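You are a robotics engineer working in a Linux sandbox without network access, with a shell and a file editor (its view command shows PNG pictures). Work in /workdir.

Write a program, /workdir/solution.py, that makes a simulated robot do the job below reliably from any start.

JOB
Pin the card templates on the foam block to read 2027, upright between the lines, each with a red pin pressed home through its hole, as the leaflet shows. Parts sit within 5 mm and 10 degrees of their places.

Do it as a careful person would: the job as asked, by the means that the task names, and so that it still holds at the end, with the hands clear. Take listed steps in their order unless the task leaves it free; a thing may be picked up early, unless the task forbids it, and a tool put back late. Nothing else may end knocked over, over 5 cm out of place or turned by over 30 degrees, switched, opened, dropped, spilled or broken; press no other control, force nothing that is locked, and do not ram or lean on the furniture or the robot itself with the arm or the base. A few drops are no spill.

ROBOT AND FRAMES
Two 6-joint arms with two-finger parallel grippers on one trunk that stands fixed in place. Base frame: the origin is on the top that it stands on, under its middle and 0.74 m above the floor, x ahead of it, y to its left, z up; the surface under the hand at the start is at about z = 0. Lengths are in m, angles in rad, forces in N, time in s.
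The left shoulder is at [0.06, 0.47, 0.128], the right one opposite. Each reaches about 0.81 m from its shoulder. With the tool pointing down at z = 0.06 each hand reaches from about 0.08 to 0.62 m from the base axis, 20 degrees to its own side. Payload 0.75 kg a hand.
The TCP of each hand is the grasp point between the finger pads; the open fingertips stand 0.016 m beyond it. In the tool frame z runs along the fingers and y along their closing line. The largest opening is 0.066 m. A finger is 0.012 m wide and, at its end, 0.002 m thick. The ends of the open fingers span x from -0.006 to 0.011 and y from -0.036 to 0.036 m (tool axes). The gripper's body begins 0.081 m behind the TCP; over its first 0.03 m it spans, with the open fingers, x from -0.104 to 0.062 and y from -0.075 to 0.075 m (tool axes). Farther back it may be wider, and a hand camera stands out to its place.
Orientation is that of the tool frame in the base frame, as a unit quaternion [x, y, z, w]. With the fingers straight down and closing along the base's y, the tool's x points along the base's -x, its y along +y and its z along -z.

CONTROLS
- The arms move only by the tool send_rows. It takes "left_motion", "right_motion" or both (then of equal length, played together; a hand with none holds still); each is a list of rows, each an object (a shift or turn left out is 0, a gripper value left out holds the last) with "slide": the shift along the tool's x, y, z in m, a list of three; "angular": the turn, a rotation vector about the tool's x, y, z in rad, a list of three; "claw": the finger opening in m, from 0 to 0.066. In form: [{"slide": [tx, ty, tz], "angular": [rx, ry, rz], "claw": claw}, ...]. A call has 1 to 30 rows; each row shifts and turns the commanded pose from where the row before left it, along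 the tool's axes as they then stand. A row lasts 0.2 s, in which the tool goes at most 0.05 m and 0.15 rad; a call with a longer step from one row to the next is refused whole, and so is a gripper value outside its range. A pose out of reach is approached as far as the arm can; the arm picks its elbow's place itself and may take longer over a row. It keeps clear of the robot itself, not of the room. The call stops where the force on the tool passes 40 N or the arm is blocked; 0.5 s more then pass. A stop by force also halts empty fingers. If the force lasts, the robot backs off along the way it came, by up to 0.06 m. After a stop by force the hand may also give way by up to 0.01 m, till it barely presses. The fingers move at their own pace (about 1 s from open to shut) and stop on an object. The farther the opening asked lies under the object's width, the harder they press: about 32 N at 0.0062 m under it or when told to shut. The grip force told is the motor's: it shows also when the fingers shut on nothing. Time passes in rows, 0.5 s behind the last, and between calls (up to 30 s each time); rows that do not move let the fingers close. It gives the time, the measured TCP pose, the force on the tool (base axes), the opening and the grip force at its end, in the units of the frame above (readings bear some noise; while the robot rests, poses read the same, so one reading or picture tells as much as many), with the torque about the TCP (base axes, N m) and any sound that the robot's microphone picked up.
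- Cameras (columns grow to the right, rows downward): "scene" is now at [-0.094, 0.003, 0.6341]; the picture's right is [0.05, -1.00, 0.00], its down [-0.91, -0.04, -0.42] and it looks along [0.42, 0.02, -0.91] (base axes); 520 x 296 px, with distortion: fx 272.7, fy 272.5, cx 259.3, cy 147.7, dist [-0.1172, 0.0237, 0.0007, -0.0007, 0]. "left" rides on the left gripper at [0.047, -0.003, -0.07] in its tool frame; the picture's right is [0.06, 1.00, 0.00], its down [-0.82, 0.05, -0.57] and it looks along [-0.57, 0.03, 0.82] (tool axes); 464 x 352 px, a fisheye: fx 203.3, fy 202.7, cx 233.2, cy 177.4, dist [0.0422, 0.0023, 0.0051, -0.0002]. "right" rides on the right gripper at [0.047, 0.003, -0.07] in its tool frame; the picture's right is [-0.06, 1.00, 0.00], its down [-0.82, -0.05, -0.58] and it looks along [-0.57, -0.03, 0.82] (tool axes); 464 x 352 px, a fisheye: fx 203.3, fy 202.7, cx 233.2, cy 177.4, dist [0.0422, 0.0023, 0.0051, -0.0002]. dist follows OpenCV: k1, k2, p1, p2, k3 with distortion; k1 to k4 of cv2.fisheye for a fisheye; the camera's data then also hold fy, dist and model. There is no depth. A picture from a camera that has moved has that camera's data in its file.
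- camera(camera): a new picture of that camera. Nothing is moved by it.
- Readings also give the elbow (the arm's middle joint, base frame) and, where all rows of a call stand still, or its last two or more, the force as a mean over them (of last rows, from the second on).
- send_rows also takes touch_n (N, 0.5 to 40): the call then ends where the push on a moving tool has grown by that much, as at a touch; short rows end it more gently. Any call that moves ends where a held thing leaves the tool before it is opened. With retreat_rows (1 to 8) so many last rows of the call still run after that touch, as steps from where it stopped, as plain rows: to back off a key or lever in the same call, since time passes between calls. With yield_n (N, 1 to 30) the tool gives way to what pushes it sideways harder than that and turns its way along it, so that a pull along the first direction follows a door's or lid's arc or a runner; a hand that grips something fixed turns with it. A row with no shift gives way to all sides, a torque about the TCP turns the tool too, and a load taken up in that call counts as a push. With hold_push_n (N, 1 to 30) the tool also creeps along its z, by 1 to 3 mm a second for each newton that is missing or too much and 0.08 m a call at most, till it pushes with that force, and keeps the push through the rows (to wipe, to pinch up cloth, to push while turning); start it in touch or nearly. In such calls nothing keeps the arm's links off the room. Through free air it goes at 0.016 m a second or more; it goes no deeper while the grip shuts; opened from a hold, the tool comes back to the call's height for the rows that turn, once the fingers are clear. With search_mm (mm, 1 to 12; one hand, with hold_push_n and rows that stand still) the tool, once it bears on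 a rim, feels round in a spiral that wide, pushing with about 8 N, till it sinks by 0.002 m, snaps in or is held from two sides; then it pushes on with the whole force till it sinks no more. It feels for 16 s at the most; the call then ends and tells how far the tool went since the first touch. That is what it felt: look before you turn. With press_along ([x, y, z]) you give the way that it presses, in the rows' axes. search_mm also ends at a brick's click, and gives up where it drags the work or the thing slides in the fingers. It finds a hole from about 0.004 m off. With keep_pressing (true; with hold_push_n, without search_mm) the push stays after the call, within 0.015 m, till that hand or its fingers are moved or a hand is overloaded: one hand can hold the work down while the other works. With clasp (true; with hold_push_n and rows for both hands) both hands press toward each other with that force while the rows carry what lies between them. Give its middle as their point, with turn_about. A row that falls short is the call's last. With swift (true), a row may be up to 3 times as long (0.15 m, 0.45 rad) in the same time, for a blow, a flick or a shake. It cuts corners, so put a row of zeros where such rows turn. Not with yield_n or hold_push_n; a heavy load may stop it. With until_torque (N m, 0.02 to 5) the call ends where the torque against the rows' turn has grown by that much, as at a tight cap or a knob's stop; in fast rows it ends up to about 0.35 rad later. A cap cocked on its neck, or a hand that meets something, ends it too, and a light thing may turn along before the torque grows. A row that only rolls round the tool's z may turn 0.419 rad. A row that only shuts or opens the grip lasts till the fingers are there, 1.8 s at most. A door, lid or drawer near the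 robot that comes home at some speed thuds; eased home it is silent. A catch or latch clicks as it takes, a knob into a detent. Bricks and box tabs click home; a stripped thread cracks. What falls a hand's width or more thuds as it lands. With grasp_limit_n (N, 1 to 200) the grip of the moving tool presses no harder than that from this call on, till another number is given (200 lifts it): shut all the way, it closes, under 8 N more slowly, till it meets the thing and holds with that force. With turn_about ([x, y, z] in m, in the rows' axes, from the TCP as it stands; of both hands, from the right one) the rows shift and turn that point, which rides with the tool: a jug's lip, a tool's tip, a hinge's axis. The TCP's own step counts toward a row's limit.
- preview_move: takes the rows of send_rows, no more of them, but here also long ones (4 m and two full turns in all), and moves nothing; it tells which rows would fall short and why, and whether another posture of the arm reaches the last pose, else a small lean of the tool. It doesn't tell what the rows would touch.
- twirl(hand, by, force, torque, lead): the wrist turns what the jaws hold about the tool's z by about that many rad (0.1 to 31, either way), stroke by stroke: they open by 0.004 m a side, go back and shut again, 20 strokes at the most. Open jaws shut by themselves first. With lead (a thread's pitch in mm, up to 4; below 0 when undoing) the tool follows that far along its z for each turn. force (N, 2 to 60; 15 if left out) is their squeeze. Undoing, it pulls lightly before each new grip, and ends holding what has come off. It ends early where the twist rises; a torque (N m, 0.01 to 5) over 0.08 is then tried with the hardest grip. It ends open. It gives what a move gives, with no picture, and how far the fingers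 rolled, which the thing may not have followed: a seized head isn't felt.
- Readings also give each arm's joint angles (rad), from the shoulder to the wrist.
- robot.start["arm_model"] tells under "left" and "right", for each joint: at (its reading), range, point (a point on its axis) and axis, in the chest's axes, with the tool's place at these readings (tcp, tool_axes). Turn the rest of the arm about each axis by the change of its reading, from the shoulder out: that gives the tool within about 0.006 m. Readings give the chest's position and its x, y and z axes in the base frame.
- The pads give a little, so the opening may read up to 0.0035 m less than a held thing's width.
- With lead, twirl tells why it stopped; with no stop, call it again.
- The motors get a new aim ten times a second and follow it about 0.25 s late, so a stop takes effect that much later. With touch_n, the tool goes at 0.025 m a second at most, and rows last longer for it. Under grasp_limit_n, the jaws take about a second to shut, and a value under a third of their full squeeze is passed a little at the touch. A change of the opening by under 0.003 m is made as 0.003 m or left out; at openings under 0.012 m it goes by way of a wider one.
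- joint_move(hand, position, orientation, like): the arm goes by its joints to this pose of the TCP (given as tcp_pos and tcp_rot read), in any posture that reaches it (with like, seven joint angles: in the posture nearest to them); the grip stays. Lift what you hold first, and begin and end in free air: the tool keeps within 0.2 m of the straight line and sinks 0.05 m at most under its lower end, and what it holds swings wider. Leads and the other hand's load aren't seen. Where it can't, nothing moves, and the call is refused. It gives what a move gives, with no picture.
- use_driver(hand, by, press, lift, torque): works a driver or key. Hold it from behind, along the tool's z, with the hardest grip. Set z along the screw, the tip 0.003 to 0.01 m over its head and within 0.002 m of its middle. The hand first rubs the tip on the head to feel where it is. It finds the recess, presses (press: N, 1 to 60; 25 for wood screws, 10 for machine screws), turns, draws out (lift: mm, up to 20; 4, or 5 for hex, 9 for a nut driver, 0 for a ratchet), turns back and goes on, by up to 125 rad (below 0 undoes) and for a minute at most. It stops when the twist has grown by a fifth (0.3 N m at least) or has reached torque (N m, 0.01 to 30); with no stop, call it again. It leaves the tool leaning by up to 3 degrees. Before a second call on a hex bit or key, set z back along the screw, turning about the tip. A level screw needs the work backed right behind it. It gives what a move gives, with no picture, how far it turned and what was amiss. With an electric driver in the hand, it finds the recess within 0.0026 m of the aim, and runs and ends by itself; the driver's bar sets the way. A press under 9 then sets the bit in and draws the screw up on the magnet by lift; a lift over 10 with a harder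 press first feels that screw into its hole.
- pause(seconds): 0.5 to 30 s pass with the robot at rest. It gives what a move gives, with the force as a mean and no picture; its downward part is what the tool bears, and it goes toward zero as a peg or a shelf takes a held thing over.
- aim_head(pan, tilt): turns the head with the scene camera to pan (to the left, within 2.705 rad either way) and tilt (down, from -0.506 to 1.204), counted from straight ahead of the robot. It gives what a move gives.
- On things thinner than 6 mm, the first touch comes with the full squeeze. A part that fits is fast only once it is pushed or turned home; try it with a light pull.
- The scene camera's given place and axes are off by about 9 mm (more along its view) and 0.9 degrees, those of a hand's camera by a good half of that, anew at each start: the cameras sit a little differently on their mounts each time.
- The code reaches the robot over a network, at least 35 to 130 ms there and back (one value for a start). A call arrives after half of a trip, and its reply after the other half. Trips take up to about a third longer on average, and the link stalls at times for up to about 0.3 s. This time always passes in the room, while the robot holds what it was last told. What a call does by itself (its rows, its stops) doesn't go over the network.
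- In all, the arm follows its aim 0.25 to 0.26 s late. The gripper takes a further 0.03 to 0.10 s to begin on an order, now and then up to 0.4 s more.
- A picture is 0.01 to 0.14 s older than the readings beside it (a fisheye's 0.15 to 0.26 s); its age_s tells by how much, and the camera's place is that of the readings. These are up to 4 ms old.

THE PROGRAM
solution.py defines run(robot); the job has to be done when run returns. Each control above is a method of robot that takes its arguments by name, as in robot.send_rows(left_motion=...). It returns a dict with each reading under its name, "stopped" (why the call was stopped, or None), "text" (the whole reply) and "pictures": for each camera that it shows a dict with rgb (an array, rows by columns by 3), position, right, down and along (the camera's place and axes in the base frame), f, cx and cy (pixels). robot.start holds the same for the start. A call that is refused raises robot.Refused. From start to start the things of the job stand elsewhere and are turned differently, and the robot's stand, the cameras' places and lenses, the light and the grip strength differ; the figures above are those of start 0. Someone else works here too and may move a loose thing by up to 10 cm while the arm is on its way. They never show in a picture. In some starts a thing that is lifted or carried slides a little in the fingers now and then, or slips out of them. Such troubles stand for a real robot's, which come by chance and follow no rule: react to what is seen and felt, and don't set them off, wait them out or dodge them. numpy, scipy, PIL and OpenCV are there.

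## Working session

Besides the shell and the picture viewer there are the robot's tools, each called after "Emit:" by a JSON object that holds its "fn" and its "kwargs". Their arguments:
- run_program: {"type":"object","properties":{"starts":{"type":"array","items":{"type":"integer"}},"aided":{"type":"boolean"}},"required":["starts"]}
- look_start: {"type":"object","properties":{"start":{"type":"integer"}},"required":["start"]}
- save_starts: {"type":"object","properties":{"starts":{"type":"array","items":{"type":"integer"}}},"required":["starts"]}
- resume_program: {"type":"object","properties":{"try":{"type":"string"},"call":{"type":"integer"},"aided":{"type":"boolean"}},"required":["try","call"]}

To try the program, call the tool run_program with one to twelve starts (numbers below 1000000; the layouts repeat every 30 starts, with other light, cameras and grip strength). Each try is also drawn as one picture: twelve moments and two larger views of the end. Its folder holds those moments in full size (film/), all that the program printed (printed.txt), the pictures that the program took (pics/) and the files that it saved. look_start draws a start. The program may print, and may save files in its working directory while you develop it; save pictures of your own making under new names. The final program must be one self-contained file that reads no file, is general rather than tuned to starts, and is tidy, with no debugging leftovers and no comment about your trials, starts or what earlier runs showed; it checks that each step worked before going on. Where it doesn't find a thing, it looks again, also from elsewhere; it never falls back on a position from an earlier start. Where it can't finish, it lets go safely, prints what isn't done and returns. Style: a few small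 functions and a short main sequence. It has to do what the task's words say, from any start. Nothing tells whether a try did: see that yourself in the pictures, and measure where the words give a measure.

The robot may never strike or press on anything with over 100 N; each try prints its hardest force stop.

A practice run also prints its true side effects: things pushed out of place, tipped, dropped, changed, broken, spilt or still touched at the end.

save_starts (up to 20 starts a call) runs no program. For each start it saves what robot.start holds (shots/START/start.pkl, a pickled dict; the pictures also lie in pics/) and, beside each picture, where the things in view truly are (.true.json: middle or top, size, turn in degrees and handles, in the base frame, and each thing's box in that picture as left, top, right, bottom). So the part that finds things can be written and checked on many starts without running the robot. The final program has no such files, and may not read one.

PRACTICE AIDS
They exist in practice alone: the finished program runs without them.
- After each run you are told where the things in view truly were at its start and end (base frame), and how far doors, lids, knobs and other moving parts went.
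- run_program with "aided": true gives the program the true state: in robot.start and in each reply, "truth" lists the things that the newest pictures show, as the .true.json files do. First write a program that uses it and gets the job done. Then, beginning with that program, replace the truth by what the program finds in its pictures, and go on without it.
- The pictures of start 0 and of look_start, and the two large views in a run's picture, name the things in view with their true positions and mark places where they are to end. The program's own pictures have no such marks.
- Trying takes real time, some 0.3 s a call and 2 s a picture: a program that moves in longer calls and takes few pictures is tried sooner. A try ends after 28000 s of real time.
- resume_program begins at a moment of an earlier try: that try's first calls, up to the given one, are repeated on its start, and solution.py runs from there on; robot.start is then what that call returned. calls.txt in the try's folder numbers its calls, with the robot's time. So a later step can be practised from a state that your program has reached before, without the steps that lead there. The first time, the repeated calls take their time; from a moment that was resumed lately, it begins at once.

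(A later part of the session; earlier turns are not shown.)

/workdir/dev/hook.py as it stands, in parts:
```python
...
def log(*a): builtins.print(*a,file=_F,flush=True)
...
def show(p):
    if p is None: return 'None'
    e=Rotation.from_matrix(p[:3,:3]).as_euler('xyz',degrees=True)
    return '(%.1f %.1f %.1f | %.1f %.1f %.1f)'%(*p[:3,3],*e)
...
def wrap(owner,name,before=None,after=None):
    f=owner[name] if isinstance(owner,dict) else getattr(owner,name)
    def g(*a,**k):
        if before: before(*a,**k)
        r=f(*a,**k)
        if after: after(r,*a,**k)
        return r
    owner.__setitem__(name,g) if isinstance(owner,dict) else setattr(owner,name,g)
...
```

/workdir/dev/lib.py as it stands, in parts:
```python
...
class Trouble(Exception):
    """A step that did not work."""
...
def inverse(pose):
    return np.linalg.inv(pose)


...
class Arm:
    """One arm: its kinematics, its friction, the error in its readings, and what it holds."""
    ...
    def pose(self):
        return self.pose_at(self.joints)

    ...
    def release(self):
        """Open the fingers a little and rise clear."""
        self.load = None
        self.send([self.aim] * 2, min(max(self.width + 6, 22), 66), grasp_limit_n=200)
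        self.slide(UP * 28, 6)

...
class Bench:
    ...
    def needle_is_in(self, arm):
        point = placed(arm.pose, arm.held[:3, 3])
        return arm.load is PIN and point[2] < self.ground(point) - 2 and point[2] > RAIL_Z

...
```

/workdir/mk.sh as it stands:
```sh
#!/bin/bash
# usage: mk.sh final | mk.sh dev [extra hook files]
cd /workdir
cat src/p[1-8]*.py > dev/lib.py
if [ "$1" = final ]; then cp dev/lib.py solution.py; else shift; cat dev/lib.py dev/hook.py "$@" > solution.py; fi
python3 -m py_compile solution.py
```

Emit:
{"fn": "run_program", "kwargs": {"starts": [135,136,137,138,139,140,141,142,143,144,145,146]}}

```text
start 135: the program ran to its end; ended at 531 s after 361 calls; force stops 0; side effects: none; picture: runs/043_start135/film.png
truly, at the start (base frame, m): punched card two middle [0.295, 0.182, 0.019], turned -90.0 degrees; punched card nought middle [0.191, 0.182, 0.019], turned -90.0 degrees; punched card two middle [0.191, 0.258, 0.019], turned -90.0 degrees; punched card seven middle [0.295, 0.258, 0.019], turned -90.0 degrees; red push pin middle [0.203, -0.186, 0.029], turned -90.0 degrees; red push pin middle [0.203, -0.214, 0.029], turned -90.0 degrees; red push pin middle [0.203, -0.242, 0.029], turned -90.0 degrees; red push pin middle [0.203, -0.27, 0.029], turned -90.0 degrees; template leaflet middle [0.509, -0.053, 0.133], turned -86.0 degrees; template work board middle [0.243, 0.0, 0.014], turned -90.0 degrees; ruled foam block middle [0.181, 0.0, 0.032], turned -90.0 degrees
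truly, at the end (base frame, m): punched card two middle [0.18, 0.093, 0.054], turned -90.0 degrees; punched card nought middle [0.181, 0.029, 0.054], turned -88.0 degrees; punched card two middle [0.18, -0.032, 0.054], turned -89.0 degrees; punched card seven middle [0.181, -0.095, 0.054], turned -90.0 degrees; red push pin middle [0.18, -0.1, 0.056], turned -101.0 degrees; red push pin middle [0.174, -0.032, 0.056], turned -101.0 degrees; red push pin middle [0.202, 0.031, 0.056], turned -100.0 degrees; red push pin middle [0.174, 0.094, 0.056], turned -101.0 degrees; ruled foam block middle [0.18, -0.001, 0.032], turned -90.0 degrees; template work board middle [0.243, 0.0, 0.014], turned -90.0 degrees; template leaflet middle [0.509, -0.053, 0.133], turned -86.0 degrees
All four digits are pinned upright.

start 136: the program ran to its end; ended at 747 s after 486 calls; force stops 0; side effects: none; picture: runs/043_start136/film.png
truly, at the start (base frame, m): punched card two middle [0.245, 0.182, 0.019], turned -90.0 degrees; punched card nought middle [0.141, 0.182, 0.019], turned -90.0 degrees; punched card two middle [0.141, 0.258, 0.019], turned -90.0 degrees; punched card seven middle [0.245, 0.258, 0.019], turned -90.0 degrees; red push pin middle [0.153, -0.186, 0.029], turned -90.0 degrees; red push pin middle [0.153, -0.214, 0.029], turned -90.0 degrees; red push pin middle [0.153, -0.242, 0.029], turned -90.0 degrees; red push pin middle [0.153, -0.27, 0.029], turned -90.0 degrees; template leaflet middle [0.477, -0.08, 0.133], turned -92.0 degrees; template work board middle [0.193, 0.0, 0.014], turned -90.0 degrees; ruled foam block middle [0.131, 0.0, 0.032], turned -90.0 degrees
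truly, at the end (base frame, m): punched card two middle [0.131, 0.094, 0.054], turned -90.0 degrees; punched card nought middle [0.13, 0.031, 0.054], turned -87.0 degrees; punched card two middle [0.131, -0.03, 0.054], turned -89.0 degrees; punched card seven middle [0.131, -0.094, 0.054], turned -90.0 degrees; red push pin middle [0.13, -0.099, 0.056], turned -101.0 degrees; red push pin middle [0.124, -0.031, 0.056], turned -102.0 degrees; red push pin middle [0.152, 0.032, 0.056], turned -97.0 degrees; red push pin middle [0.124, 0.095, 0.056], turned -103.0 degrees; template leaflet middle [0.477, -0.08, 0.133], turned -92.0 degrees; ruled foam block middle [0.13, 0.001, 0.032], turned -90.0 degrees; template work board middle [0.193, 0.0, 0.014], turned -90.0 degrees
Setback with 3 digits pinned: the right hand has no proper hold.
All four digits are pinned upright.

start 137: the program ran to its end; ended at 703 s after 457 calls; force stops 0; side effects: none; picture: runs/043_start137/film.png
truly, at the start (base frame, m): punched card two middle [0.245, 0.182, 0.019], turned -90.0 degrees; punched card nought middle [0.141, 0.182, 0.019], turned -90.0 degrees; punched card two middle [0.141, 0.258, 0.019], turned -90.0 degrees; punched card seven middle [0.245, 0.258, 0.019], turned -90.0 degrees; red push pin middle [0.153, -0.186, 0.029], turned -90.0 degrees; red push pin middle [0.153, -0.214, 0.029], turned -90.0 degrees; red push pin middle [0.153, -0.242, 0.029], turned -90.0 degrees; red push pin middle [0.153, -0.27, 0.029], turned -90.0 degrees; template leaflet middle [0.462, -0.023, 0.133], turned -93.0 degrees; template work board middle [0.193, 0.0, 0.014], turned -90.0 degrees; ruled foam block middle [0.131, 0.0, 0.032], turned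 -90.0 degrees
truly, at the end (base frame, m): punched card two middle [0.131, 0.094, 0.054], turned -90.0 degrees; punched card nought middle [0.13, 0.03, 0.054], turned -87.0 degrees; punched card two middle [0.13, -0.031, 0.054], turned -89.0 degrees; punched card seven middle [0.13, -0.094, 0.054], turned -88.0 degrees; red push pin middle [0.131, -0.1, 0.056], turned -102.0 degrees; red push pin middle [0.124, -0.032, 0.056], turned -101.0 degrees; red push pin middle [0.152, 0.031, 0.056], turned -101.0 degrees; red push pin middle [0.124, 0.094, 0.056], turned -106.0 degrees; ruled foam block middle [0.13, -0.001, 0.032], turned -90.0 degrees; template work board middle [0.193, 0.0, 0.014], turned -90.0 degrees; template leaflet middle [0.462, -0.023, 0.133], turned -93.0 degrees
Setback with 0 digits pinned: the pin is not home yet.
All four digits are pinned upright.

start 138: the program ran to its end; ended at 605 s after 414 calls; force stops 0; side effects: none; picture: runs/043_start138/film.png
truly, at the start (base frame, m): punched card two middle [0.245, 0.232, 0.019], turned -90.0 degrees; punched card nought middle [0.141, 0.232, 0.019], turned -90.0 degrees; punched card two middle [0.141, 0.308, 0.019], turned -90.0 degrees; punched card seven middle [0.245, 0.308, 0.019], turned -90.0 degrees; red push pin middle [0.153, -0.136, 0.029], turned -90.0 degrees; red push pin middle [0.153, -0.164, 0.029], turned -90.0 degrees; red push pin middle [0.153, -0.192, 0.029], turned -90.0 degrees; red push pin middle [0.153, -0.22, 0.029], turned -90.0 degrees; template leaflet middle [0.458, 0.035, 0.133], turned -91.0 degrees; template work board middle [0.193, 0.05, 0.014], turned -90.0 degrees; ruled foam block middle [0.131, 0.05, 0.032],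 turned -90.0 degrees
truly, at the end (base frame, m): punched card two middle [0.132, 0.144, 0.054], turned -95.0 degrees; punched card nought middle [0.13, 0.08, 0.054], turned -87.0 degrees; punched card two middle [0.13, 0.018, 0.054], turned -89.0 degrees; punched card seven middle [0.131, -0.046, 0.054], turned -90.0 degrees; red push pin middle [0.131, -0.05, 0.056], turned -105.0 degrees; red push pin middle [0.124, 0.018, 0.056], turned -103.0 degrees; red push pin middle [0.152, 0.081, 0.056], turned -101.0 degrees; red push pin middle [0.124, 0.144, 0.056], turned -107.0 degrees; template work board middle [0.193, 0.05, 0.014], turned -90.0 degrees; ruled foam block middle [0.13, 0.05, 0.032], turned -90.0 degrees; template leaflet middle [0.458, 0.035, 0.133], turned -91.0 degrees
All four digits are pinned upright.

start 139: the program ran to its end; ended at 652 s after 431 calls; force stops 0; side effects: none; picture: runs/043_start139/film.png
truly, at the start (base frame, m): punched card two middle [0.245, 0.182, 0.019], turned -90.0 degrees; punched card nought middle [0.141, 0.182, 0.019], turned -90.0 degrees; punched card two middle [0.141, 0.258, 0.019], turned -90.0 degrees; punched card seven middle [0.245, 0.258, 0.019], turned -90.0 degrees; red push pin middle [0.153, -0.186, 0.029], turned -90.0 degrees; red push pin middle [0.153, -0.214, 0.029], turned -90.0 degrees; red push pin middle [0.153, -0.242, 0.029], turned -90.0 degrees; red push pin middle [0.153, -0.27, 0.029], turned -90.0 degrees; template leaflet middle [0.471, -0.034, 0.133], turned -90.0 degrees; template work board middle [0.193, 0.0, 0.014], turned -90.0 degrees; ruled foam block middle [0.131, 0.0, 0.032], turned -90.0 degrees
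truly, at the end (base frame, m): punched card two middle [0.132, 0.094, 0.054], turned -90.0 degrees; punched card nought middle [0.131, 0.029, 0.054], turned -86.0 degrees; punched card two middle [0.131, -0.03, 0.054], turned -89.0 degrees; punched card seven middle [0.132, -0.093, 0.054], turned -90.0 degrees; red push pin middle [0.131, -0.099, 0.056], turned -106.0 degrees; red push pin middle [0.125, -0.031, 0.056], turned -101.0 degrees; red push pin middle [0.153, 0.032, 0.056], turned -102.0 degrees; red push pin middle [0.126, 0.095, 0.056], turned -101.0 degrees; template leaflet middle [0.471, -0.034, 0.133], turned -90.0 degrees; template work board middle [0.193, 0.0, 0.014], turned -90.0 degrees; ruled foam block middle [0.131, 0.001, 0.032], turned -90.0 degrees
Setback with 0 digits pinned: the 2 is not seen where it should be.
All four digits are pinned upright.

start 140: the program ran to its end; ended at 581 s after 393 calls; force stops 0; side effects: none; picture: runs/043_start140/film.png
truly, at the start (base frame, m): punched card two middle [0.245, 0.182, 0.019], turned -90.0 degrees; punched card nought middle [0.141, 0.182, 0.019], turned -90.0 degrees; punched card two middle [0.141, 0.258, 0.019], turned -90.0 degrees; punched card seven middle [0.245, 0.258, 0.019], turned -90.0 degrees; red push pin middle [0.153, -0.186, 0.029], turned -90.0 degrees; red push pin middle [0.153, -0.214, 0.029], turned -90.0 degrees; red push pin middle [0.153, -0.242, 0.029], turned -90.0 degrees; red push pin middle [0.153, -0.27, 0.029], turned -90.0 degrees; template leaflet middle [0.466, -0.06, 0.133], turned -85.0 degrees; template work board middle [0.193, 0.0, 0.014], turned -90.0 degrees; ruled foam block middle [0.131, 0.0, 0.032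], turned -90.0 degrees
truly, at the end (base frame, m): punched card two middle [0.131, 0.094, 0.054], turned -90.0 degrees; punched card nought middle [0.13, 0.029, 0.054], turned -89.0 degrees; punched card two middle [0.131, -0.033, 0.054], turned -89.0 degrees; punched card seven middle [0.13, -0.094, 0.054], turned -90.0 degrees; red push pin middle [0.131, -0.1, 0.056], turned -102.0 degrees; red push pin middle [0.125, -0.032, 0.056], turned -101.0 degrees; red push pin middle [0.153, 0.031, 0.056], turned -120.0 degrees; red push pin middle [0.125, 0.094, 0.056], turned -102.0 degrees; template leaflet middle [0.466, -0.06, 0.133], turned -85.0 degrees; template work board middle [0.193, 0.0, 0.014], turned -90.0 degrees; ruled foam block middle [0.131, -0.001, 0.032], turned -90.0 degrees
All four digits are pinned upright.

start 141: the program ran to its end; ended at 653 s after 447 calls; force stops 0; side effects: none; picture: runs/043_start141/film.png
truly, at the start (base frame, m): punched card two middle [0.295, 0.182, 0.019], turned -90.0 degrees; punched card nought middle [0.191, 0.182, 0.019], turned -90.0 degrees; punched card two middle [0.191, 0.258, 0.019], turned -90.0 degrees; punched card seven middle [0.295, 0.258, 0.019], turned -90.0 degrees; red push pin middle [0.203, -0.186, 0.029], turned -90.0 degrees; red push pin middle [0.203, -0.214, 0.029], turned -90.0 degrees; red push pin middle [0.203, -0.242, 0.029], turned -90.0 degrees; red push pin middle [0.203, -0.27, 0.029], turned -90.0 degrees; template leaflet middle [0.511, 0.024, 0.133], turned -88.0 degrees; template work board middle [0.243, 0.0, 0.014], turned -90.0 degrees; ruled foam block middle [0.181, 0.0, 0.032], turned -90.0 degrees
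truly, at the end (base frame, m): punched card two middle [0.181, 0.094, 0.054], turned -89.0 degrees; punched card nought middle [0.181, 0.029, 0.054], turned -88.0 degrees; punched card two middle [0.181, -0.033, 0.054], turned -89.0 degrees; punched card seven middle [0.18, -0.095, 0.054], turned -90.0 degrees; red push pin middle [0.181, -0.1, 0.056], turned -101.0 degrees; red push pin middle [0.175, -0.032, 0.056], turned -103.0 degrees; red push pin middle [0.203, 0.031, 0.056], turned -106.0 degrees; red push pin middle [0.175, 0.094, 0.056], turned -105.0 degrees; ruled foam block middle [0.181, -0.001, 0.032], turned -90.0 degrees; template work board middle [0.243, 0.0, 0.014], turned -90.0 degrees; template leaflet middle [0.511, 0.024, 0.133], turned -88.0 degrees
Setback with 0 digits pinned: stopped in row 7 (left hand): the held thing left the tool; the commanded pose is now the measured one.
All four digits are pinned upright.

start 142: the program ran to its end; ended at 535 s after 370 calls; force stops 0; side effects: none; picture: runs/043_start142/film.png
truly, at the start (base frame, m): punched card two middle [0.295, 0.182, 0.019], turned -90.0 degrees; punched card nought middle [0.191, 0.182, 0.019], turned -90.0 degrees; punched card two middle [0.191, 0.258, 0.019], turned -90.0 degrees; punched card seven middle [0.295, 0.258, 0.019], turned -90.0 degrees; red push pin middle [0.203, -0.186, 0.029], turned -90.0 degrees; red push pin middle [0.203, -0.214, 0.029], turned -90.0 degrees; red push pin middle [0.203, -0.242, 0.029], turned -90.0 degrees; red push pin middle [0.203, -0.27, 0.029], turned -90.0 degrees; template leaflet middle [0.515, 0.025, 0.133], turned -92.0 degrees; template work board middle [0.243, 0.0, 0.014], turned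 -90.0 degrees; ruled foam block middle [0.181, 0.0, 0.032], turned -90.0 degrees
truly, at the end (base frame, m): punched card two middle [0.181, 0.093, 0.054], turned -89.0 degrees; punched card nought middle [0.181, 0.029, 0.054], turned -88.0 degrees; punched card two middle [0.18, -0.033, 0.054], turned -90.0 degrees; punched card seven middle [0.18, -0.094, 0.054], turned -89.0 degrees; red push pin middle [0.181, -0.1, 0.056], turned -102.0 degrees; red push pin middle [0.175, -0.032, 0.056], turned -102.0 degrees; red push pin middle [0.203, 0.031, 0.056], turned -102.0 degrees; red push pin middle [0.175, 0.094, 0.056], turned -102.0 degrees; ruled foam block middle [0.181, -0.001, 0.032], turned -90.0 degrees; template work board middle [0.243, 0.0, 0.014], turned -90.0 degrees; template leaflet middle [0.515, 0.025, 0.133], turned -92.0 degrees
All four digits are pinned upright.

start 143: the program ran to its end; ended at 547 s after 386 calls; force stops 0; side effects: none; picture: runs/043_start143/film.png
truly, at the start (base frame, m): punched card two middle [0.245, 0.232, 0.019], turned -90.0 degrees; punched card nought middle [0.141, 0.232, 0.019], turned -90.0 degrees; punched card two middle [0.141, 0.308, 0.019], turned -90.0 degrees; punched card seven middle [0.245, 0.308, 0.019], turned -90.0 degrees; red push pin middle [0.153, -0.192, 0.029], turned -90.0 degrees; red push pin middle [0.153, -0.22, 0.029], turned -90.0 degrees; template leaflet middle [0.472, 0.154, 0.133], turned -88.0 degrees; template work board middle [0.193, 0.05, 0.014], turned -90.0 degrees; ruled foam block middle [0.131, 0.05, 0.032], turned -90.0 degrees; snowflake leaflet middle [0.469, -0.874, 0.213], turned -90.0 degrees
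truly, at the end (base frame, m): punched card two middle [0.132, 0.143, 0.054], turned -89.0 degrees; punched card nought middle [0.131, 0.08, 0.054], turned -88.0 degrees; punched card two middle [0.132, 0.018, 0.054], turned -89.0 degrees; punched card seven middle [0.132, -0.044, 0.054], turned -91.0 degrees; red push pin middle [0.132, -0.05, 0.056], turned -102.0 degrees; red push pin middle [0.126, 0.018, 0.056], turned -101.0 degrees; red push pin middle [0.153, 0.081, 0.056], turned -102.0 degrees; red push pin middle [0.125, 0.144, 0.056], turned -102.0 degrees; template leaflet middle [0.472, 0.154, 0.133], turned -88.0 degrees; ruled foam block middle [0.132, 0.05, 0.032], turned -90.0 degrees; template work board middle [0.193, 0.05, 0.014], turned -90.0 degrees
All four digits are pinned upright.

start 144: the program ran to its end; ended at 536 s after 367 calls; force stops 0; side effects: none; picture: runs/043_start144/film.png
truly, at the start (base frame, m): punched card two middle [0.245, 0.232, 0.019], turned -90.0 degrees; punched card nought middle [0.141, 0.232, 0.019], turned -90.0 degrees; punched card two middle [0.141, 0.308, 0.019], turned -90.0 degrees; punched card seven middle [0.245, 0.308, 0.019], turned -90.0 degrees; red push pin middle [0.153, -0.136, 0.029], turned -90.0 degrees; red push pin middle [0.153, -0.164, 0.029], turned -90.0 degrees; red push pin middle [0.153, -0.192, 0.029], turned -90.0 degrees; red push pin middle [0.153, -0.22, 0.029], turned -90.0 degrees; template leaflet middle [0.471, 0.048, 0.133], turned -91.0 degrees; template work board middle [0.193, 0.05, 0.014], turned -90.0 degrees; ruled foam block middle [0.131, 0.05, 0.032], turned -90.0 degrees
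truly, at the end (base frame, m): punched card two middle [0.132, 0.145, 0.054], turned -88.0 degrees; punched card nought middle [0.131, 0.08, 0.054], turned -88.0 degrees; punched card two middle [0.132, 0.018, 0.054], turned -89.0 degrees; punched card seven middle [0.132, -0.043, 0.054], turned -89.0 degrees; red push pin middle [0.132, -0.049, 0.056], turned -101.0 degrees; red push pin middle [0.126, 0.019, 0.056], turned -102.0 degrees; red push pin middle [0.153, 0.082, 0.056], turned -101.0 degrees; red push pin middle [0.125, 0.145, 0.056], turned -122.0 degrees; ruled foam block middle [0.131, 0.05, 0.032], turned -90.0 degrees; template work board middle [0.193, 0.05, 0.014], turned -90.0 degrees; template leaflet middle [0.471, 0.048, 0.133], turned -91.0 degrees
All four digits are pinned upright.

start 145: the program ran to its end; ended at 518 s after 371 calls; force stops 0; side effects: none; picture: runs/043_start145/film.png
truly, at the start (base frame, m): punched card two middle [0.345, 0.232, 0.019], turned -90.0 degrees; punched card nought middle [0.241, 0.232, 0.019], turned -90.0 degrees; punched card two middle [0.241, 0.308, 0.019], turned -90.0 degrees; punched card seven middle [0.345, 0.308, 0.019], turned -90.0 degrees; red push pin middle [0.253, -0.136, 0.029], turned -90.0 degrees; red push pin middle [0.253, -0.164, 0.029], turned -90.0 degrees; red push pin middle [0.253, -0.192, 0.029], turned -90.0 degrees; red push pin middle [0.253, -0.22, 0.029], turned -90.0 degrees; ruled foam block middle [0.231, 0.05, 0.032], turned -90.0 degrees; template work board middle [0.293, 0.05, 0.014], turned -90.0 degrees; template leaflet middle [0.557, 0.099, 0.133], turned -87.0 degrees
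truly, at the end (base frame, m): punched card two middle [0.232, 0.144, 0.054], turned -92.0 degrees; punched card nought middle [0.231, 0.082, 0.054], turned -89.0 degrees; punched card two middle [0.231, 0.018, 0.054], turned -92.0 degrees; punched card seven middle [0.231, -0.043, 0.054], turned -88.0 degrees; red push pin middle [0.232, -0.049, 0.056], turned -101.0 degrees; red push pin middle [0.226, 0.019, 0.056], turned -105.0 degrees; red push pin middle [0.254, 0.082, 0.056], turned -101.0 degrees; red push pin middle [0.226, 0.145, 0.056], turned -150.0 degrees; ruled foam block middle [0.232, 0.051, 0.032], turned -90.0 degrees; template work board middle [0.293, 0.05, 0.014], turned -90.0 degrees; template leaflet middle [0.557, 0.099, 0.133], turned -87.0 degrees
All four digits are pinned upright.

start 146: the program ran to its end; ended at 536 s after 369 calls; force stops 0; side effects: none; picture: runs/043_start146/film.png
truly, at the start (base frame, m): punched card two middle [0.345, 0.282, 0.019], turned -90.0 degrees; punched card nought middle [0.241, 0.282, 0.019], turned -90.0 degrees; punched card two middle [0.241, 0.358, 0.019], turned -90.0 degrees; punched card seven middle [0.345, 0.358, 0.019], turned -90.0 degrees; red push pin middle [0.253, -0.086, 0.029], turned -90.0 degrees; red push pin middle [0.253, -0.114, 0.029], turned -90.0 degrees; red push pin middle [0.253, -0.142, 0.029], turned -90.0 degrees; red push pin middle [0.253, -0.17, 0.029], turned -90.0 degrees; template leaflet middle [0.571, 0.173, 0.133], turned -91.0 degrees; snowflake leaflet middle [0.569, -0.824, 0.213], turned -90.0 degrees; ruled foam block middle [0.231, 0.1, 0.032], turned -90.0 degrees; template work board middle [0.293, 0.1, 0.014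], turned -90.0 degrees
truly, at the end (base frame, m): punched card two middle [0.231, 0.193, 0.054], turned -92.0 degrees; punched card nought middle [0.23, 0.13, 0.054], turned -89.0 degrees; punched card two middle [0.23, 0.068, 0.054], turned -89.0 degrees; punched card seven middle [0.231, 0.006, 0.054], turned -88.0 degrees; red push pin middle [0.23, 0.0, 0.056], turned -101.0 degrees; red push pin middle [0.224, 0.068, 0.056], turned -101.0 degrees; red push pin middle [0.252, 0.131, 0.056], turned -135.0 degrees; red push pin middle [0.224, 0.194, 0.056], turned -150.0 degrees; ruled foam block middle [0.23, 0.1, 0.032], turned -90.0 degrees; template work board middle [0.293, 0.1, 0.014], turned -90.0 degrees; template leaflet middle [0.571, 0.173, 0.133], turned -91.0 degrees
All four digits are pinned upright.
```

```bash
cd /workdir; for s in 136 139 141; do echo == $s; grep -v "^    v" runs/043_start$s/log.txt | grep -B8 -A14 Setback | cut -c1-260; done; echo == 137;  grep -v "^    v" runs/043_start137/log.txt | grep -B4 -A10 Setback | cut -c1-260; grep -h "RESULT final" runs/043_start138/log.txt
```

```text
== 136
  pick left 7 w 46 h0 l20 call 275
  miss [ 0.1 -0.1  0.4] F [ 2.1 -1.   2.5]
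  grip 45.4 8.3
  inhand shift (1.8 -0.1 0.9 | 0.4 0.2 0.4) 45.4
  set_down left 7 (115.2 185.8 -35.0 | 0.0 0.0 -90.0) call 289
  found card 7 (108.3 185.2 -35.0 | 0.0 0.0 -78.1)
  pick right 7 w 46 h-77 l34 call 307
  miss [ 0.  -0.6 -1.1] F [0.8 4.1 1.9]
!! Setback with 3 digits pinned: the right hand has no proper hold.
   at ['work:1382', 'g:1463', 'lay_card:1139', 'lift:999', 'take:994', 'g:1463', 'pick:960', 'g:1463', 'grip:693', 'check_grip:698']
SLOT 3 call 333 t 516
  found card 7 (98.8 197.9 -41.8 | -0.0 0.0 1.3)
  pick left 7 w 14 h91 l20 call 339
  miss [-0.5  0.6 -0. ] F [ 0.  -1.3  1.7]
  grip 13.4 7.9
  inhand shift (-0.5 0.4 0.4 | -3.9 1.4 -0.2) 13.4
  set_down left 7 (115.2 185.8 -35.0 | 0.0 0.0 -90.0) call 353
  found card 7 (116.8 183.2 -35.1 | 0.0 -0.0 -90.6)
  pick right 7 w 46 h-90 l33 call 369
  miss [ 0.2 -1.4 -0.3] F [0.  3.5 1.1]
  grip 45.2 7.8
  inhand shift (-2.0 -0.9 4.3 | -0.5 11.6 2.0) 45.2
  place right h-1 l22 call 384
== 139
SLOT 0 call 17 t 34
  found card 2 (114.3 179.5 -35.1 | -0.0 0.0 -0.6)
  pick left 2 w 44 h0 l20 call 23
  miss [-0.1  0.7 -0.5] F [0.7 0.1 1.5]
  grip 43.1 7.8
!! Setback with 0 digits pinned: the 2 is not seen where it should be.
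   at ['work:1382', 'g:1463', 'lay_card:1139', 'lift:1001', 'g:1463', 'measure_load:1009', 'expect:466']
  set_down left 2 (100.0 0.0 -42.0 | -0.0 0.0 -0.0) call 37
  #43 stopped in row 3 (left hand): the held thing left the tool; the commanded pose is now the measured one
SLOT 0 call 56 t 102
  found card 2 (89.5 14.5 -42.0 | 0.0 0.0 -66.2)
  pick left 2 w 14 h23 l19 call 62
  miss [ 1.  -0.1  2.1] F [1.7 0.  7.8]
  grip 13.8 8.1
  inhand shift (0.6 3.5 -0.8 | -0.1 0.0 -8.7) 12.8
  place left h98 l19 call 76
 RESULT card 0 [ 0.2 -0.6] yaw 0.6 True
  found Pin (24.2 -271.7 -39.4 | 0.0 0.0 -0.1)
  pick right Pin w 11.5 h-25 l29 call 97
  miss [-0.8  0.7  0. ] F [ 1.7 -1.   2.2]
== 141
SLOT 0 call 17 t 34
  found card 2 (113.7 181.8 -35.0 | -0.0 0.0 -0.0)
  pick left 2 w 44 h0 l20 call 23
  miss [ 1.1 -0.4 -0.5] F [ 0.4 -0.7  0.8]
  grip 42.9 7.8
  #36 stopped in row 7 (left hand): the held thing left the tool; the commanded pose is now the measured one
!! Setback with 0 digits pinned: stopped in row 7 (left hand): the held thing left the tool; the commanded pose is now the measured one.
   at ['work:1382', 'g:1463', 'lay_card:1139', 'lift:1000', 'slide:653', 'drive:646', 'send:1453', 'send:637']
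SLOT 0 call 47 t 84
  found card 2 (114.6 181.7 -35.0 | -0.0 0.0 -2.3)
  pick left 2 w 58.6 h86 l20 call 53
  miss [-0.3 -0.1 -0.8] F [ 0.2 -1.1  2.5]
  grip 58.1 9.2
  place left h89 l19 call 67
 RESULT card 0 [ 2.  -0.2] yaw 0.5 False
  pick left 2 w 14 h-45 l20 call 81
  miss [-0.  -0.2  2.1] F [ 1.4 -0.9  2.4]
  grip 13.2 8.2
  place left h-46 l19 call 95
 RESULT card 0 [-0.6  1.1] yaw -0.0 True
  found Pin (22.8 -269.6 -39.5 | 0.0 0.0 0.8)
== 137
  two-view (-1.4 0.6 -1.1 | -0.1 0.7 0.0) tip [-1.6  2.7  8.3] tilt 0.5 []
  two-view (0.3 -0.0 -0.0 | -0.1 -0.6 -0.0) tip [1.  0.6 3.9] tilt 0.4 []
  two-view (0.2 0.1 0.0 | 0.4 -0.8 -0.0) tip [1.3 0.2 3.5] tilt 0.6 []
  push h-34 l29 [ 1.4 -0.3  0.2] 3:[ 1.3 -0.5 -0.8]0 6:-2.4/3 8:-2.4/2 10:-4.0/2 11:-5.0/4 12:-6.8/4 13:-7.0/8 14:-8.3/8 15:-8.5/10 16:-8.8/12 18:-9.1/12 0:[ 1.7 -1.7 -7.6]0 True
!! Setback with 0 digits pinned: the pin is not home yet.
   at ['work:1382', 'g:1463', 'pin_card:1358']
SLOT 0 call 116 t 178
  found card 2 (-0.1 95.3 -0.4 | 0.0 0.0 0.3)
  found Pin (-4.5 95.0 -4.9 | -0.0 -0.0 -1.0)
  pick right Pin w 11.5 h-25 l29 call 128
  miss [-0.3 -0.4 -0.4] F [3.2 9.9 0.5]
  grip 11.2 29.1
  push h-25 l29 [ 2.  -0.6 -6.6] 3:[ 2.1 -0.7 -6.2]1 6:-6.2/2 8:-6.5/5 10:-7.4/4 11:-7.4/6 12:-8.0/5 13:-8.1/8 14:-8.1/8 15:-11.5/6* 16:-14.1/7 0:[  1.9   0.1 -12.4]2 True
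 RESULT pin 0 [  0.1   0.7 -12.8] m 0.92
SLOT 1 call 156 t 247
 RESULT final 2 (1.4 -0.4 -0.0 | 0.0 0.0 -5.0) m 0.93 call 404
 RESULT final 0 (-0.4 -0.8 -0.0 | 0.0 -0.0 2.3) m 0.94 call 407
 RESULT final 2 (-0.2 -0.4 -0.0 | 0.0 0.0 0.4) m 0.86 call 410
 RESULT final 7 (1.0 -0.7 -0.1 | 0.0 -0.0 -0.7) m 0.90 call 413
```

View /workdir/runs/043_start138/film.png

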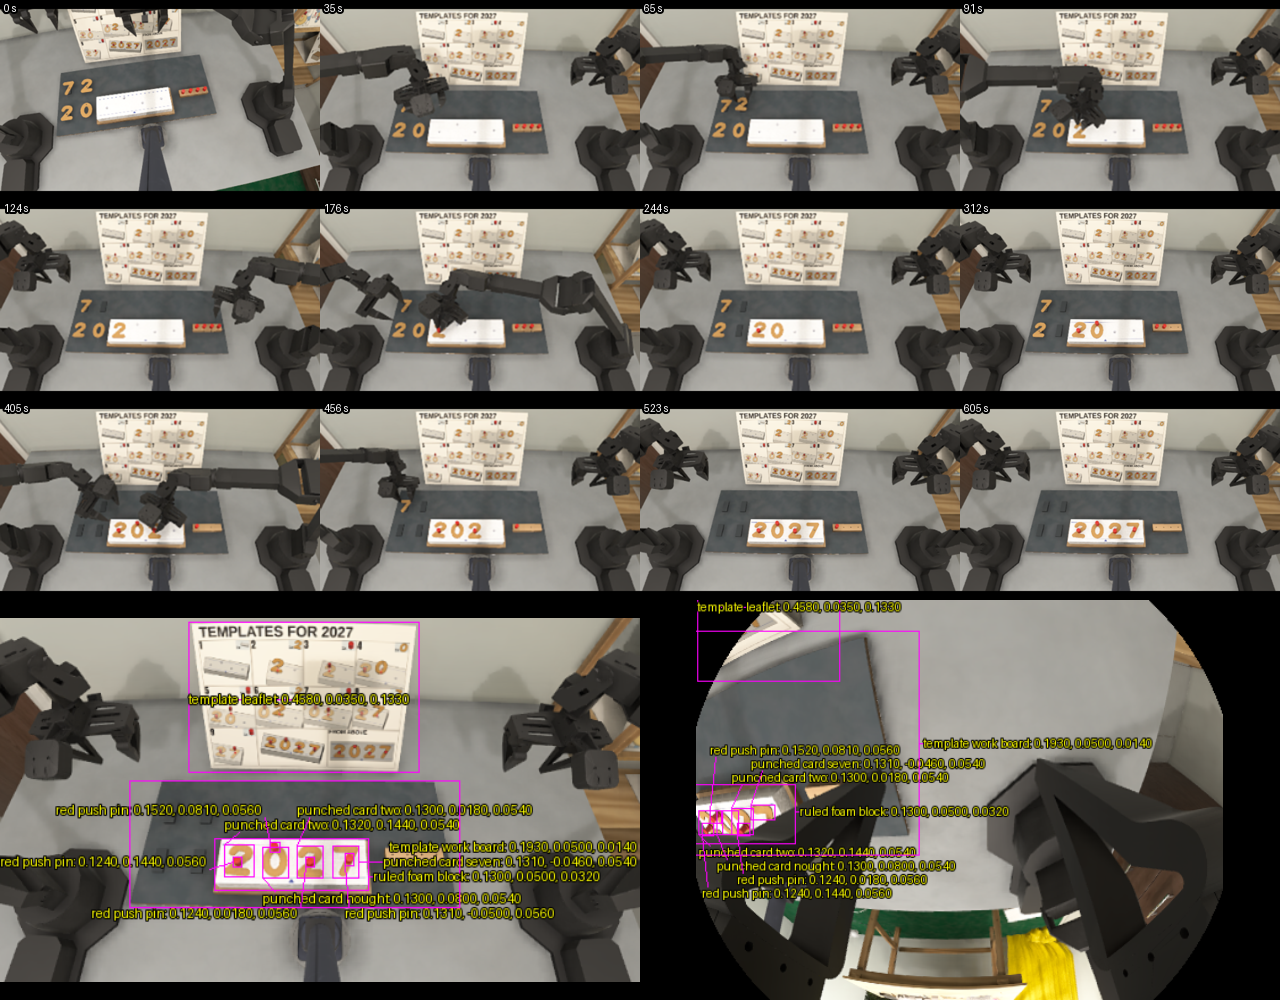

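```bash
cd /workdir; cat > dev/drop.py <<'EOF'


# ---- dev: let go of things on the way
import random
RNG=random.Random()
DROP=dict(n=None,card=-1,pin=-1)
_send2=Arm.send
def send(s,aims,claw=None,**k):
    b=BENCH[0]
    if s.load and claw is None and not k and DROP['n'] is not None and not b.needle_is_in(s):
        if DROP['n']<len(aims):
            n=DROP['n']; DROP['n']=None
            if n: _send2(s,aims[:n])
            load=s.load; s.load=None
            _send2(s,aims[n:n+1],min(s.width+10,66),grasp_limit_n=200)
            log(' DROP',load.name,show(inverse(b.foam)@s.pose@s.held))
            s.aim=s.joints; s.heading=np.zeros(6)
            s.release(); raise Trouble('test drop')
        DROP['n']-=len(aims)
    return _send2(s,aims,claw,**k)
Arm.send=send
def _arm_card(b):
    if DROP['card']<b.pinned: DROP.update(card=b.pinned,n=RNG.randint(6,19))
def _arm_pin(b,laid):
    if DROP['pin']<b.pinned: DROP.update(pin=b.pinned,n=RNG.randint(10,30) if RNG.random()<0.5 else None)
wrap(G,'lay_card',_arm_card)
wrap(G,'insert_pin',_arm_pin)
EOF
./mk.sh dev dev/drop.py
```

```text
(no output)
```

Emit:
{"fn": "run_program", "kwargs": {"starts": [1,2,6,8,9,15,25,26], "aided": true}}

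```text
start 1: the program ran to its end; ended at 921 s after 598 calls; force stops 0; side effects: none; picture: runs/044_start1/film.png
truly, at the start (base frame, m): punched card two middle [0.245, 0.182, 0.019], turned -90.0 degrees; punched card nought middle [0.141, 0.182, 0.019], turned -90.0 degrees; punched card two middle [0.141, 0.258, 0.019], turned -90.0 degrees; punched card seven middle [0.245, 0.258, 0.019], turned -90.0 degrees; red push pin middle [0.153, -0.186, 0.029], turned -90.0 degrees; red push pin middle [0.153, -0.214, 0.029], turned -90.0 degrees; red push pin middle [0.153, -0.242, 0.029], turned -90.0 degrees; red push pin middle [0.153, -0.27, 0.029], turned -90.0 degrees; template leaflet middle [0.465, 0.002, 0.133], turned -93.0 degrees; template work board middle [0.193, 0.0, 0.014], turned -90.0 degrees; ruled foam block middle [0.131, 0.0, 0.032], turned -90.0 degrees
truly, at the end (base frame, m): punched card two middle [0.132, 0.095, 0.054], turned -87.0 degrees; punched card nought middle [0.131, 0.03, 0.054], turned -89.0 degrees; punched card two middle [0.132, -0.031, 0.054], turned -89.0 degrees; punched card seven middle [0.132, -0.094, 0.054], turned -89.0 degrees; red push pin middle [0.131, -0.1, 0.056], turned -107.0 degrees; red push pin middle [0.125, -0.032, 0.056], turned -109.0 degrees; red push pin middle [0.153, 0.031, 0.056], turned -110.0 degrees; red push pin middle [0.126, 0.094, 0.056], turned -104.0 degrees; template work board middle [0.193, 0.0, 0.014], turned -90.0 degrees; ruled foam block middle [0.131, -0.001, 0.032], turned -90.0 degrees; template leaflet middle [0.465, 0.002, 0.133], turned -93.0 degrees
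Setback with 0 digits pinned: test drop.
Setback with 1 digits pinned: test drop.
Setback with 1 digits pinned: test drop.
Setback with 2 digits pinned: test drop.
Setback with 2 digits pinned: test drop.
Setback with 3 digits pinned: test drop.
All four digits are pinned upright.

start 2: the program ran to its end; ended at 1020 s after 667 calls; force stops 0; side effects: none; picture: runs/044_start2/film.png
truly, at the start (base frame, m): punched card two middle [0.345, 0.082, 0.019], turned -90.0 degrees; punched card nought middle [0.241, 0.082, 0.019], turned -90.0 degrees; punched card two middle [0.241, 0.158, 0.019], turned -90.0 degrees; punched card seven middle [0.345, 0.158, 0.019], turned -90.0 degrees; red push pin middle [0.253, -0.286, 0.029], turned -90.0 degrees; red push pin middle [0.253, -0.314, 0.029], turned -90.0 degrees; red push pin middle [0.253, -0.342, 0.029], turned -90.0 degrees; red push pin middle [0.253, -0.37, 0.029], turned -90.0 degrees; ruled foam block middle [0.231, -0.1, 0.032], turned -90.0 degrees; template work board middle [0.293, -0.1, 0.014], turned -90.0 degrees; template leaflet middle [0.553, -0.076, 0.133], turned -93.0 degrees
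truly, at the end (base frame, m): punched card two middle [0.231, -0.007, 0.054], turned -92.0 degrees; punched card nought middle [0.231, -0.069, 0.054], turned -90.0 degrees; punched card two middle [0.232, -0.133, 0.054], turned -92.0 degrees; punched card seven middle [0.231, -0.195, 0.054], turned -90.0 degrees; red push pin middle [0.216, -0.166, 0.059], turned -37.0 degrees; red push pin middle [0.225, -0.132, 0.056], turned -115.0 degrees; red push pin middle [0.253, -0.069, 0.056], turned -102.0 degrees; red push pin middle [0.225, -0.006, 0.056], turned -101.0 degrees; ruled foam block middle [0.231, -0.101, 0.032], turned -90.0 degrees; template work board middle [0.293, -0.1, 0.014], turned -90.0 degrees; template leaflet middle [0.553, -0.076, 0.133], turned -93.0 degrees
Setback with 0 digits pinned: test drop.
Setback with 1 digits pinned: test drop.
Setback with 2 digits pinned: test drop.
Setback with 2 digits pinned: test drop.
Setback with 3 digits pinned: test drop.
Setback with 3 digits pinned: test drop.
Setback with 3 digits pinned: the block is not in sight.
Setback with 3 digits pinned: the block is not in sight.
Setback with 3 digits pinned: the block is not in sight.
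Setback with 3 digits pinned: the block is not in sight.
Setback with 3 digits pinned: the block is not in sight.
Setback with 3 digits pinned: the block is not in sight.
Setback with 3 digits pinned: the block is not in sight.
Setback with 3 digits pinned: the block is not in sight.
Setback with 3 digits pinned: the block is not in sight.
Setback with 3 digits pinned: the block is not in sight.
Setback with 3 digits pinned: the block is not in sight.
Setback with 3 digits pinned: the block is not in sight.
Setback with 3 digits pinned: the block is not in sight.
Not done: the digits 7 are not pinned.

start 6: the program ran to its end; ended at 890 s after 586 calls; force stops 0; side effects: none; picture: runs/044_start6/film.png
truly, at the start (base frame, m): punched card two middle [0.295, 0.232, 0.019], turned -90.0 degrees; punched card nought middle [0.191, 0.232, 0.019], turned -90.0 degrees; punched card two middle [0.191, 0.308, 0.019], turned -90.0 degrees; punched card seven middle [0.295, 0.308, 0.019], turned -90.0 degrees; red push pin middle [0.203, -0.136, 0.029], turned -90.0 degrees; red push pin middle [0.203, -0.164, 0.029], turned -90.0 degrees; red push pin middle [0.203, -0.192, 0.029], turned -90.0 degrees; red push pin middle [0.203, -0.22, 0.029], turned -90.0 degrees; ruled foam block middle [0.181, 0.05, 0.032], turned -90.0 degrees; template work board middle [0.243, 0.05, 0.014], turned -90.0 degrees; template leaflet middle [0.53, 0.021, 0.133], turned -91.0 degrees
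truly, at the end (base frame, m): punched card two middle [0.181, 0.143, 0.054], turned -89.0 degrees; punched card nought middle [0.181, 0.079, 0.054], turned -88.0 degrees; punched card two middle [0.181, 0.018, 0.054], turned -89.0 degrees; punched card seven middle [0.18, -0.045, 0.054], turned -90.0 degrees; red push pin middle [0.18, -0.05, 0.056], turned -128.0 degrees; red push pin middle [0.174, 0.018, 0.056], turned -101.0 degrees; red push pin middle [0.202, 0.081, 0.056], turned -101.0 degrees; red push pin middle [0.174, 0.144, 0.056], turned -137.0 degrees; ruled foam block middle [0.18, 0.049, 0.032], turned -90.0 degrees; template work board middle [0.243, 0.05, 0.014], turned -90.0 degrees; template leaflet middle [0.53, 0.021, 0.133], turned -91.0 degrees
Setback with 0 digits pinned: test drop.
Setback with 0 digits pinned: test drop.
Setback with 1 digits pinned: test drop.
Setback with 2 digits pinned: test drop.
Setback with 3 digits pinned: test drop.
All four digits are pinned upright.

start 8: the program ran to its end; ended at 1577 s after 941 calls; force stops 0; side effects: none; picture: runs/044_start8/film.png
truly, at the start (base frame, m): punched card two middle [0.245, 0.132, 0.019], turned -90.0 degrees; punched card nought middle [0.141, 0.132, 0.019], turned -90.0 degrees; punched card two middle [0.141, 0.208, 0.019], turned -90.0 degrees; punched card seven middle [0.245, 0.208, 0.019], turned -90.0 degrees; red push pin middle [0.153, -0.236, 0.029], turned -90.0 degrees; red push pin middle [0.153, -0.264, 0.029], turned -90.0 degrees; red push pin middle [0.153, -0.292, 0.029], turned -90.0 degrees; red push pin middle [0.153, -0.32, 0.029], turned -90.0 degrees; template leaflet middle [0.474, -0.048, 0.133], turned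 -93.0 degrees; template work board middle [0.193, -0.05, 0.014], turned -90.0 degrees; ruled foam block middle [0.131, -0.05, 0.032], turned -90.0 degrees
truly, at the end (base frame, m): punched card two middle [0.13, 0.044, 0.054], turned -89.0 degrees; punched card nought middle [0.13, -0.019, 0.054], turned -91.0 degrees; punched card two middle [0.13, -0.082, 0.054], turned -89.0 degrees; punched card seven middle [0.131, -0.145, 0.054], turned -91.0 degrees; red push pin middle [0.152, -0.208, 0.017], turned 110.0 degrees; red push pin middle [0.152, -0.019, 0.056], turned -104.0 degrees; red push pin middle [0.124, 0.044, 0.056], turned -100.0 degrees; red push pin middle [0.124, -0.082, 0.056], turned -84.0 degrees; template work board middle [0.193, -0.05, 0.014], turned -90.0 degrees; ruled foam block middle [0.13, -0.051, 0.032], turned -90.0 degrees; template leaflet middle [0.474, -0.048, 0.133], turned -93.0 degrees
Setback with 0 digits pinned: test drop.
Setback with 0 digits pinned: test drop.
Setback with 1 digits pinned: test drop.
Setback with 2 digits pinned: test drop.
Setback with 2 digits pinned: the left hand has no proper hold.
Setback with 2 digits pinned: the right hand has no proper hold.
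Setback with 2 digits pinned: test drop.
Setback with 3 digits pinned: test drop.
Setback with 3 digits pinned: no hand can get to the pin.
Setback with 3 digits pinned: no hand can get to the pin.
Setback with 3 digits pinned: no hand can get to the pin.
Setback with 3 digits pinned: no hand can get to the pin.
Setback with 3 digits pinned: no hand can get to the pin.
Setback with 3 digits pinned: no hand can get to the pin.
Setback with 3 digits pinned: no hand can get to the pin.
Setback with 3 digits pinned: no hand can get to the pin.
Setback with 3 digits pinned: no hand can get to the pin.
Setback with 3 digits pinned: no hand can get to the pin.
Setback with 3 digits pinned: no hand can get to the pin.
Setback with 3 digits pinned: no hand can get to the pin.
Setback with 3 digits pinned: no hand can get to the pin.
Setback with 3 digits pinned: no hand can get to the pin.
Not done: the digits 7 are not pinned.

start 9: the program ran to its end; ended at 1281 s after 763 calls; force stops 0; side effects: none; picture: runs/044_start9/film.png
truly, at the start (base frame, m): punched card two middle [0.245, 0.232, 0.019], turned -90.0 degrees; punched card nought middle [0.141, 0.232, 0.019], turned -90.0 degrees; punched card two middle [0.141, 0.308, 0.019], turned -90.0 degrees; punched card seven middle [0.245, 0.308, 0.019], turned -90.0 degrees; red push pin middle [0.153, -0.136, 0.029], turned -90.0 degrees; red push pin middle [0.153, -0.164, 0.029], turned -90.0 degrees; red push pin middle [0.153, -0.192, 0.029], turned -90.0 degrees; red push pin middle [0.153, -0.22, 0.029], turned -90.0 degrees; template leaflet middle [0.451, 0.013, 0.133], turned -91.0 degrees; template work board middle [0.193, 0.05, 0.014], turned -90.0 degrees; ruled foam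 block middle [0.131, 0.05, 0.032], turned -90.0 degrees
truly, at the end (base frame, m): punched card two middle [0.131, 0.018, 0.054], turned -89.0 degrees; punched card nought middle [0.131, 0.079, 0.054], turned -88.0 degrees; punched card two middle [0.131, 0.143, 0.054], turned -92.0 degrees; punched card seven middle [0.13, -0.045, 0.054], turned -88.0 degrees; red push pin middle [0.125, 0.018, 0.056], turned 159.0 degrees; red push pin middle [0.153, 0.081, 0.056], turned -101.0 degrees; red push pin middle [0.131, -0.05, 0.056], turned -50.0 degrees; red push pin middle [0.125, 0.144, 0.056], turned -118.0 degrees; ruled foam block middle [0.131, 0.049, 0.032], turned -90.0 degrees; template work board middle [0.193, 0.05, 0.014], turned -90.0 degrees; template leaflet middle [0.451, 0.013, 0.133], turned -91.0 degrees
Setback with 0 digits pinned: test drop.
Setback with 1 digits pinned: test drop.
Setback with 1 digits pinned: test drop.
Setback with 2 digits pinned: test drop.
Setback with 2 digits pinned: test drop.
Setback with 3 digits pinned: test drop.
Setback with 3 digits pinned: test drop.
All four digits are pinned upright.

start 15: the program ran to its end; ended at 743 s after 495 calls; force stops 0; side effects: none; picture: runs/044_start15/film.png
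truly, at the start (base frame, m): punched card two middle [0.295, 0.182, 0.019], turned -90.0 degrees; punched card nought middle [0.191, 0.182, 0.019], turned -90.0 degrees; punched card two middle [0.191, 0.258, 0.019], turned -90.0 degrees; punched card seven middle [0.295, 0.258, 0.019], turned -90.0 degrees; red push pin middle [0.203, -0.186, 0.029], turned -90.0 degrees; red push pin middle [0.203, -0.214, 0.029], turned -90.0 degrees; red push pin middle [0.203, -0.242, 0.029], turned -90.0 degrees; red push pin middle [0.203, -0.27, 0.029], turned -90.0 degrees; template leaflet middle [0.509, -0.053, 0.133], turned -86.0 degrees; template work board middle [0.243, 0.0, 0.014], turned -90.0 degrees; ruled foam block middle [0.181, 0.0, 0.032], turned -90.0 degrees
truly, at the end (base frame, m): punched card two middle [0.18, 0.093, 0.054], turned -91.0 degrees; punched card nought middle [0.18, 0.03, 0.054], turned -90.0 degrees; punched card two middle [0.18, -0.032, 0.054], turned -89.0 degrees; punched card seven middle [0.179, -0.095, 0.054], turned -90.0 degrees; red push pin middle [0.18, -0.1, 0.056], turned -102.0 degrees; red push pin middle [0.174, -0.032, 0.056], turned -103.0 degrees; red push pin middle [0.202, 0.031, 0.056], turned -101.0 degrees; red push pin middle [0.174, 0.094, 0.056], turned -102.0 degrees; ruled foam block middle [0.18, -0.001, 0.032], turned -90.0 degrees; template work board middle [0.243, 0.0, 0.014], turned -90.0 degrees; template leaflet middle [0.509, -0.053, 0.133], turned -86.0 degrees
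Setback with 0 digits pinned: test drop.
Setback with 1 digits pinned: test drop.
Setback with 2 digits pinned: test drop.
Setback with 3 digits pinned: test drop.
All four digits are pinned upright.

start 25: the program ran to its end; ended at 1049 s after 691 calls; force stops 0; side effects: none; picture: runs/044_start25/film.png
truly, at the start (base frame, m): punched card two middle [0.345, 0.232, 0.019], turned -90.0 degrees; punched card nought middle [0.241, 0.232, 0.019], turned -90.0 degrees; punched card two middle [0.241, 0.308, 0.019], turned -90.0 degrees; punched card seven middle [0.345, 0.308, 0.019], turned -90.0 degrees; red push pin middle [0.253, -0.136, 0.029], turned -90.0 degrees; red push pin middle [0.253, -0.164, 0.029], turned -90.0 degrees; red push pin middle [0.253, -0.192, 0.029], turned -90.0 degrees; red push pin middle [0.253, -0.22, 0.029], turned -90.0 degrees; ruled foam block middle [0.231, 0.05, 0.032], turned -90.0 degrees; template work board middle [0.293, 0.05, 0.014], turned -90.0 degrees; template leaflet middle [0.557, 0.099, 0.133], turned -87.0 degrees
truly, at the end (base frame, m): punched card two middle [0.23, 0.143, 0.054], turned -92.0 degrees; punched card nought middle [0.23, 0.081, 0.054], turned -91.0 degrees; punched card two middle [0.231, 0.018, 0.054], turned -89.0 degrees; punched card seven middle [0.229, -0.046, 0.054], turned -91.0 degrees; red push pin middle [0.224, 0.018, 0.056], turned -102.0 degrees; red push pin middle [0.23, -0.05, 0.056], turned -83.0 degrees; red push pin middle [0.252, 0.081, 0.056], turned -107.0 degrees; red push pin middle [0.224, 0.144, 0.056], turned -155.0 degrees; ruled foam block middle [0.23, 0.049, 0.032], turned -90.0 degrees; template work board middle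 [0.293, 0.05, 0.014], turned -90.0 degrees; template leaflet middle [0.557, 0.099, 0.133], turned -87.0 degrees
Setback with 0 digits pinned: test drop.
Setback with 0 digits pinned: the pin is not home yet.
Setback with 1 digits pinned: test drop.
Setback with 1 digits pinned: test drop.
Setback with 2 digits pinned: test drop.
Setback with 2 digits pinned: test drop.
Setback with 3 digits pinned: test drop.
Setback with 3 digits pinned: test drop.
All four digits are pinned upright.

start 26: the program ran to its end; ended at 1243 s after 752 calls; force stops 0; side effects: none; picture: runs/044_start26/film.png
truly, at the start (base frame, m): punched card two middle [0.345, 0.282, 0.019], turned -90.0 degrees; punched card nought middle [0.241, 0.282, 0.019], turned -90.0 degrees; punched card two middle [0.241, 0.358, 0.019], turned -90.0 degrees; punched card seven middle [0.345, 0.358, 0.019], turned -90.0 degrees; red push pin middle [0.253, -0.086, 0.029], turned -90.0 degrees; red push pin middle [0.253, -0.114, 0.029], turned -90.0 degrees; red push pin middle [0.253, -0.142, 0.029], turned -90.0 degrees; red push pin middle [0.253, -0.17, 0.029], turned -90.0 degrees; ruled foam block middle [0.231, 0.1, 0.032], turned -90.0 degrees; template work board middle [0.293, 0.1, 0.014], turned -90.0 degrees; template leaflet middle [0.571, 0.173, 0.133], turned -91.0 degrees
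truly, at the end (base frame, m): punched card two middle [0.232, 0.068, 0.054], turned -90.0 degrees; punched card nought middle [0.232, 0.132, 0.054], turned -92.0 degrees; punched card two middle [0.233, 0.195, 0.054], turned -91.0 degrees; punched card seven middle [0.231, 0.007, 0.054], turned -90.0 degrees; red push pin middle [0.225, 0.069, 0.056], turned -101.0 degrees; red push pin middle [0.232, 0.001, 0.056], turned 9.0 degrees; red push pin middle [0.253, 0.132, 0.056], turned -131.0 degrees; red push pin middle [0.225, 0.195, 0.056], turned -145.0 degrees; ruled foam block middle [0.231, 0.101, 0.032], turned -90.0 degrees; template work board middle [0.293, 0.1, 0.014], turned -90.0 degrees; template leaflet middle [0.571, 0.173, 0.133], turned -91.0 degrees
Setback with 0 digits pinned: test drop.
Setback with 1 digits pinned: test drop.
Setback with 2 digits pinned: test drop.
Setback with 2 digits pinned: test drop.
Setback with 3 digits pinned: test drop.
Setback with 3 digits pinned: test drop.
All four digits are pinned upright.
```

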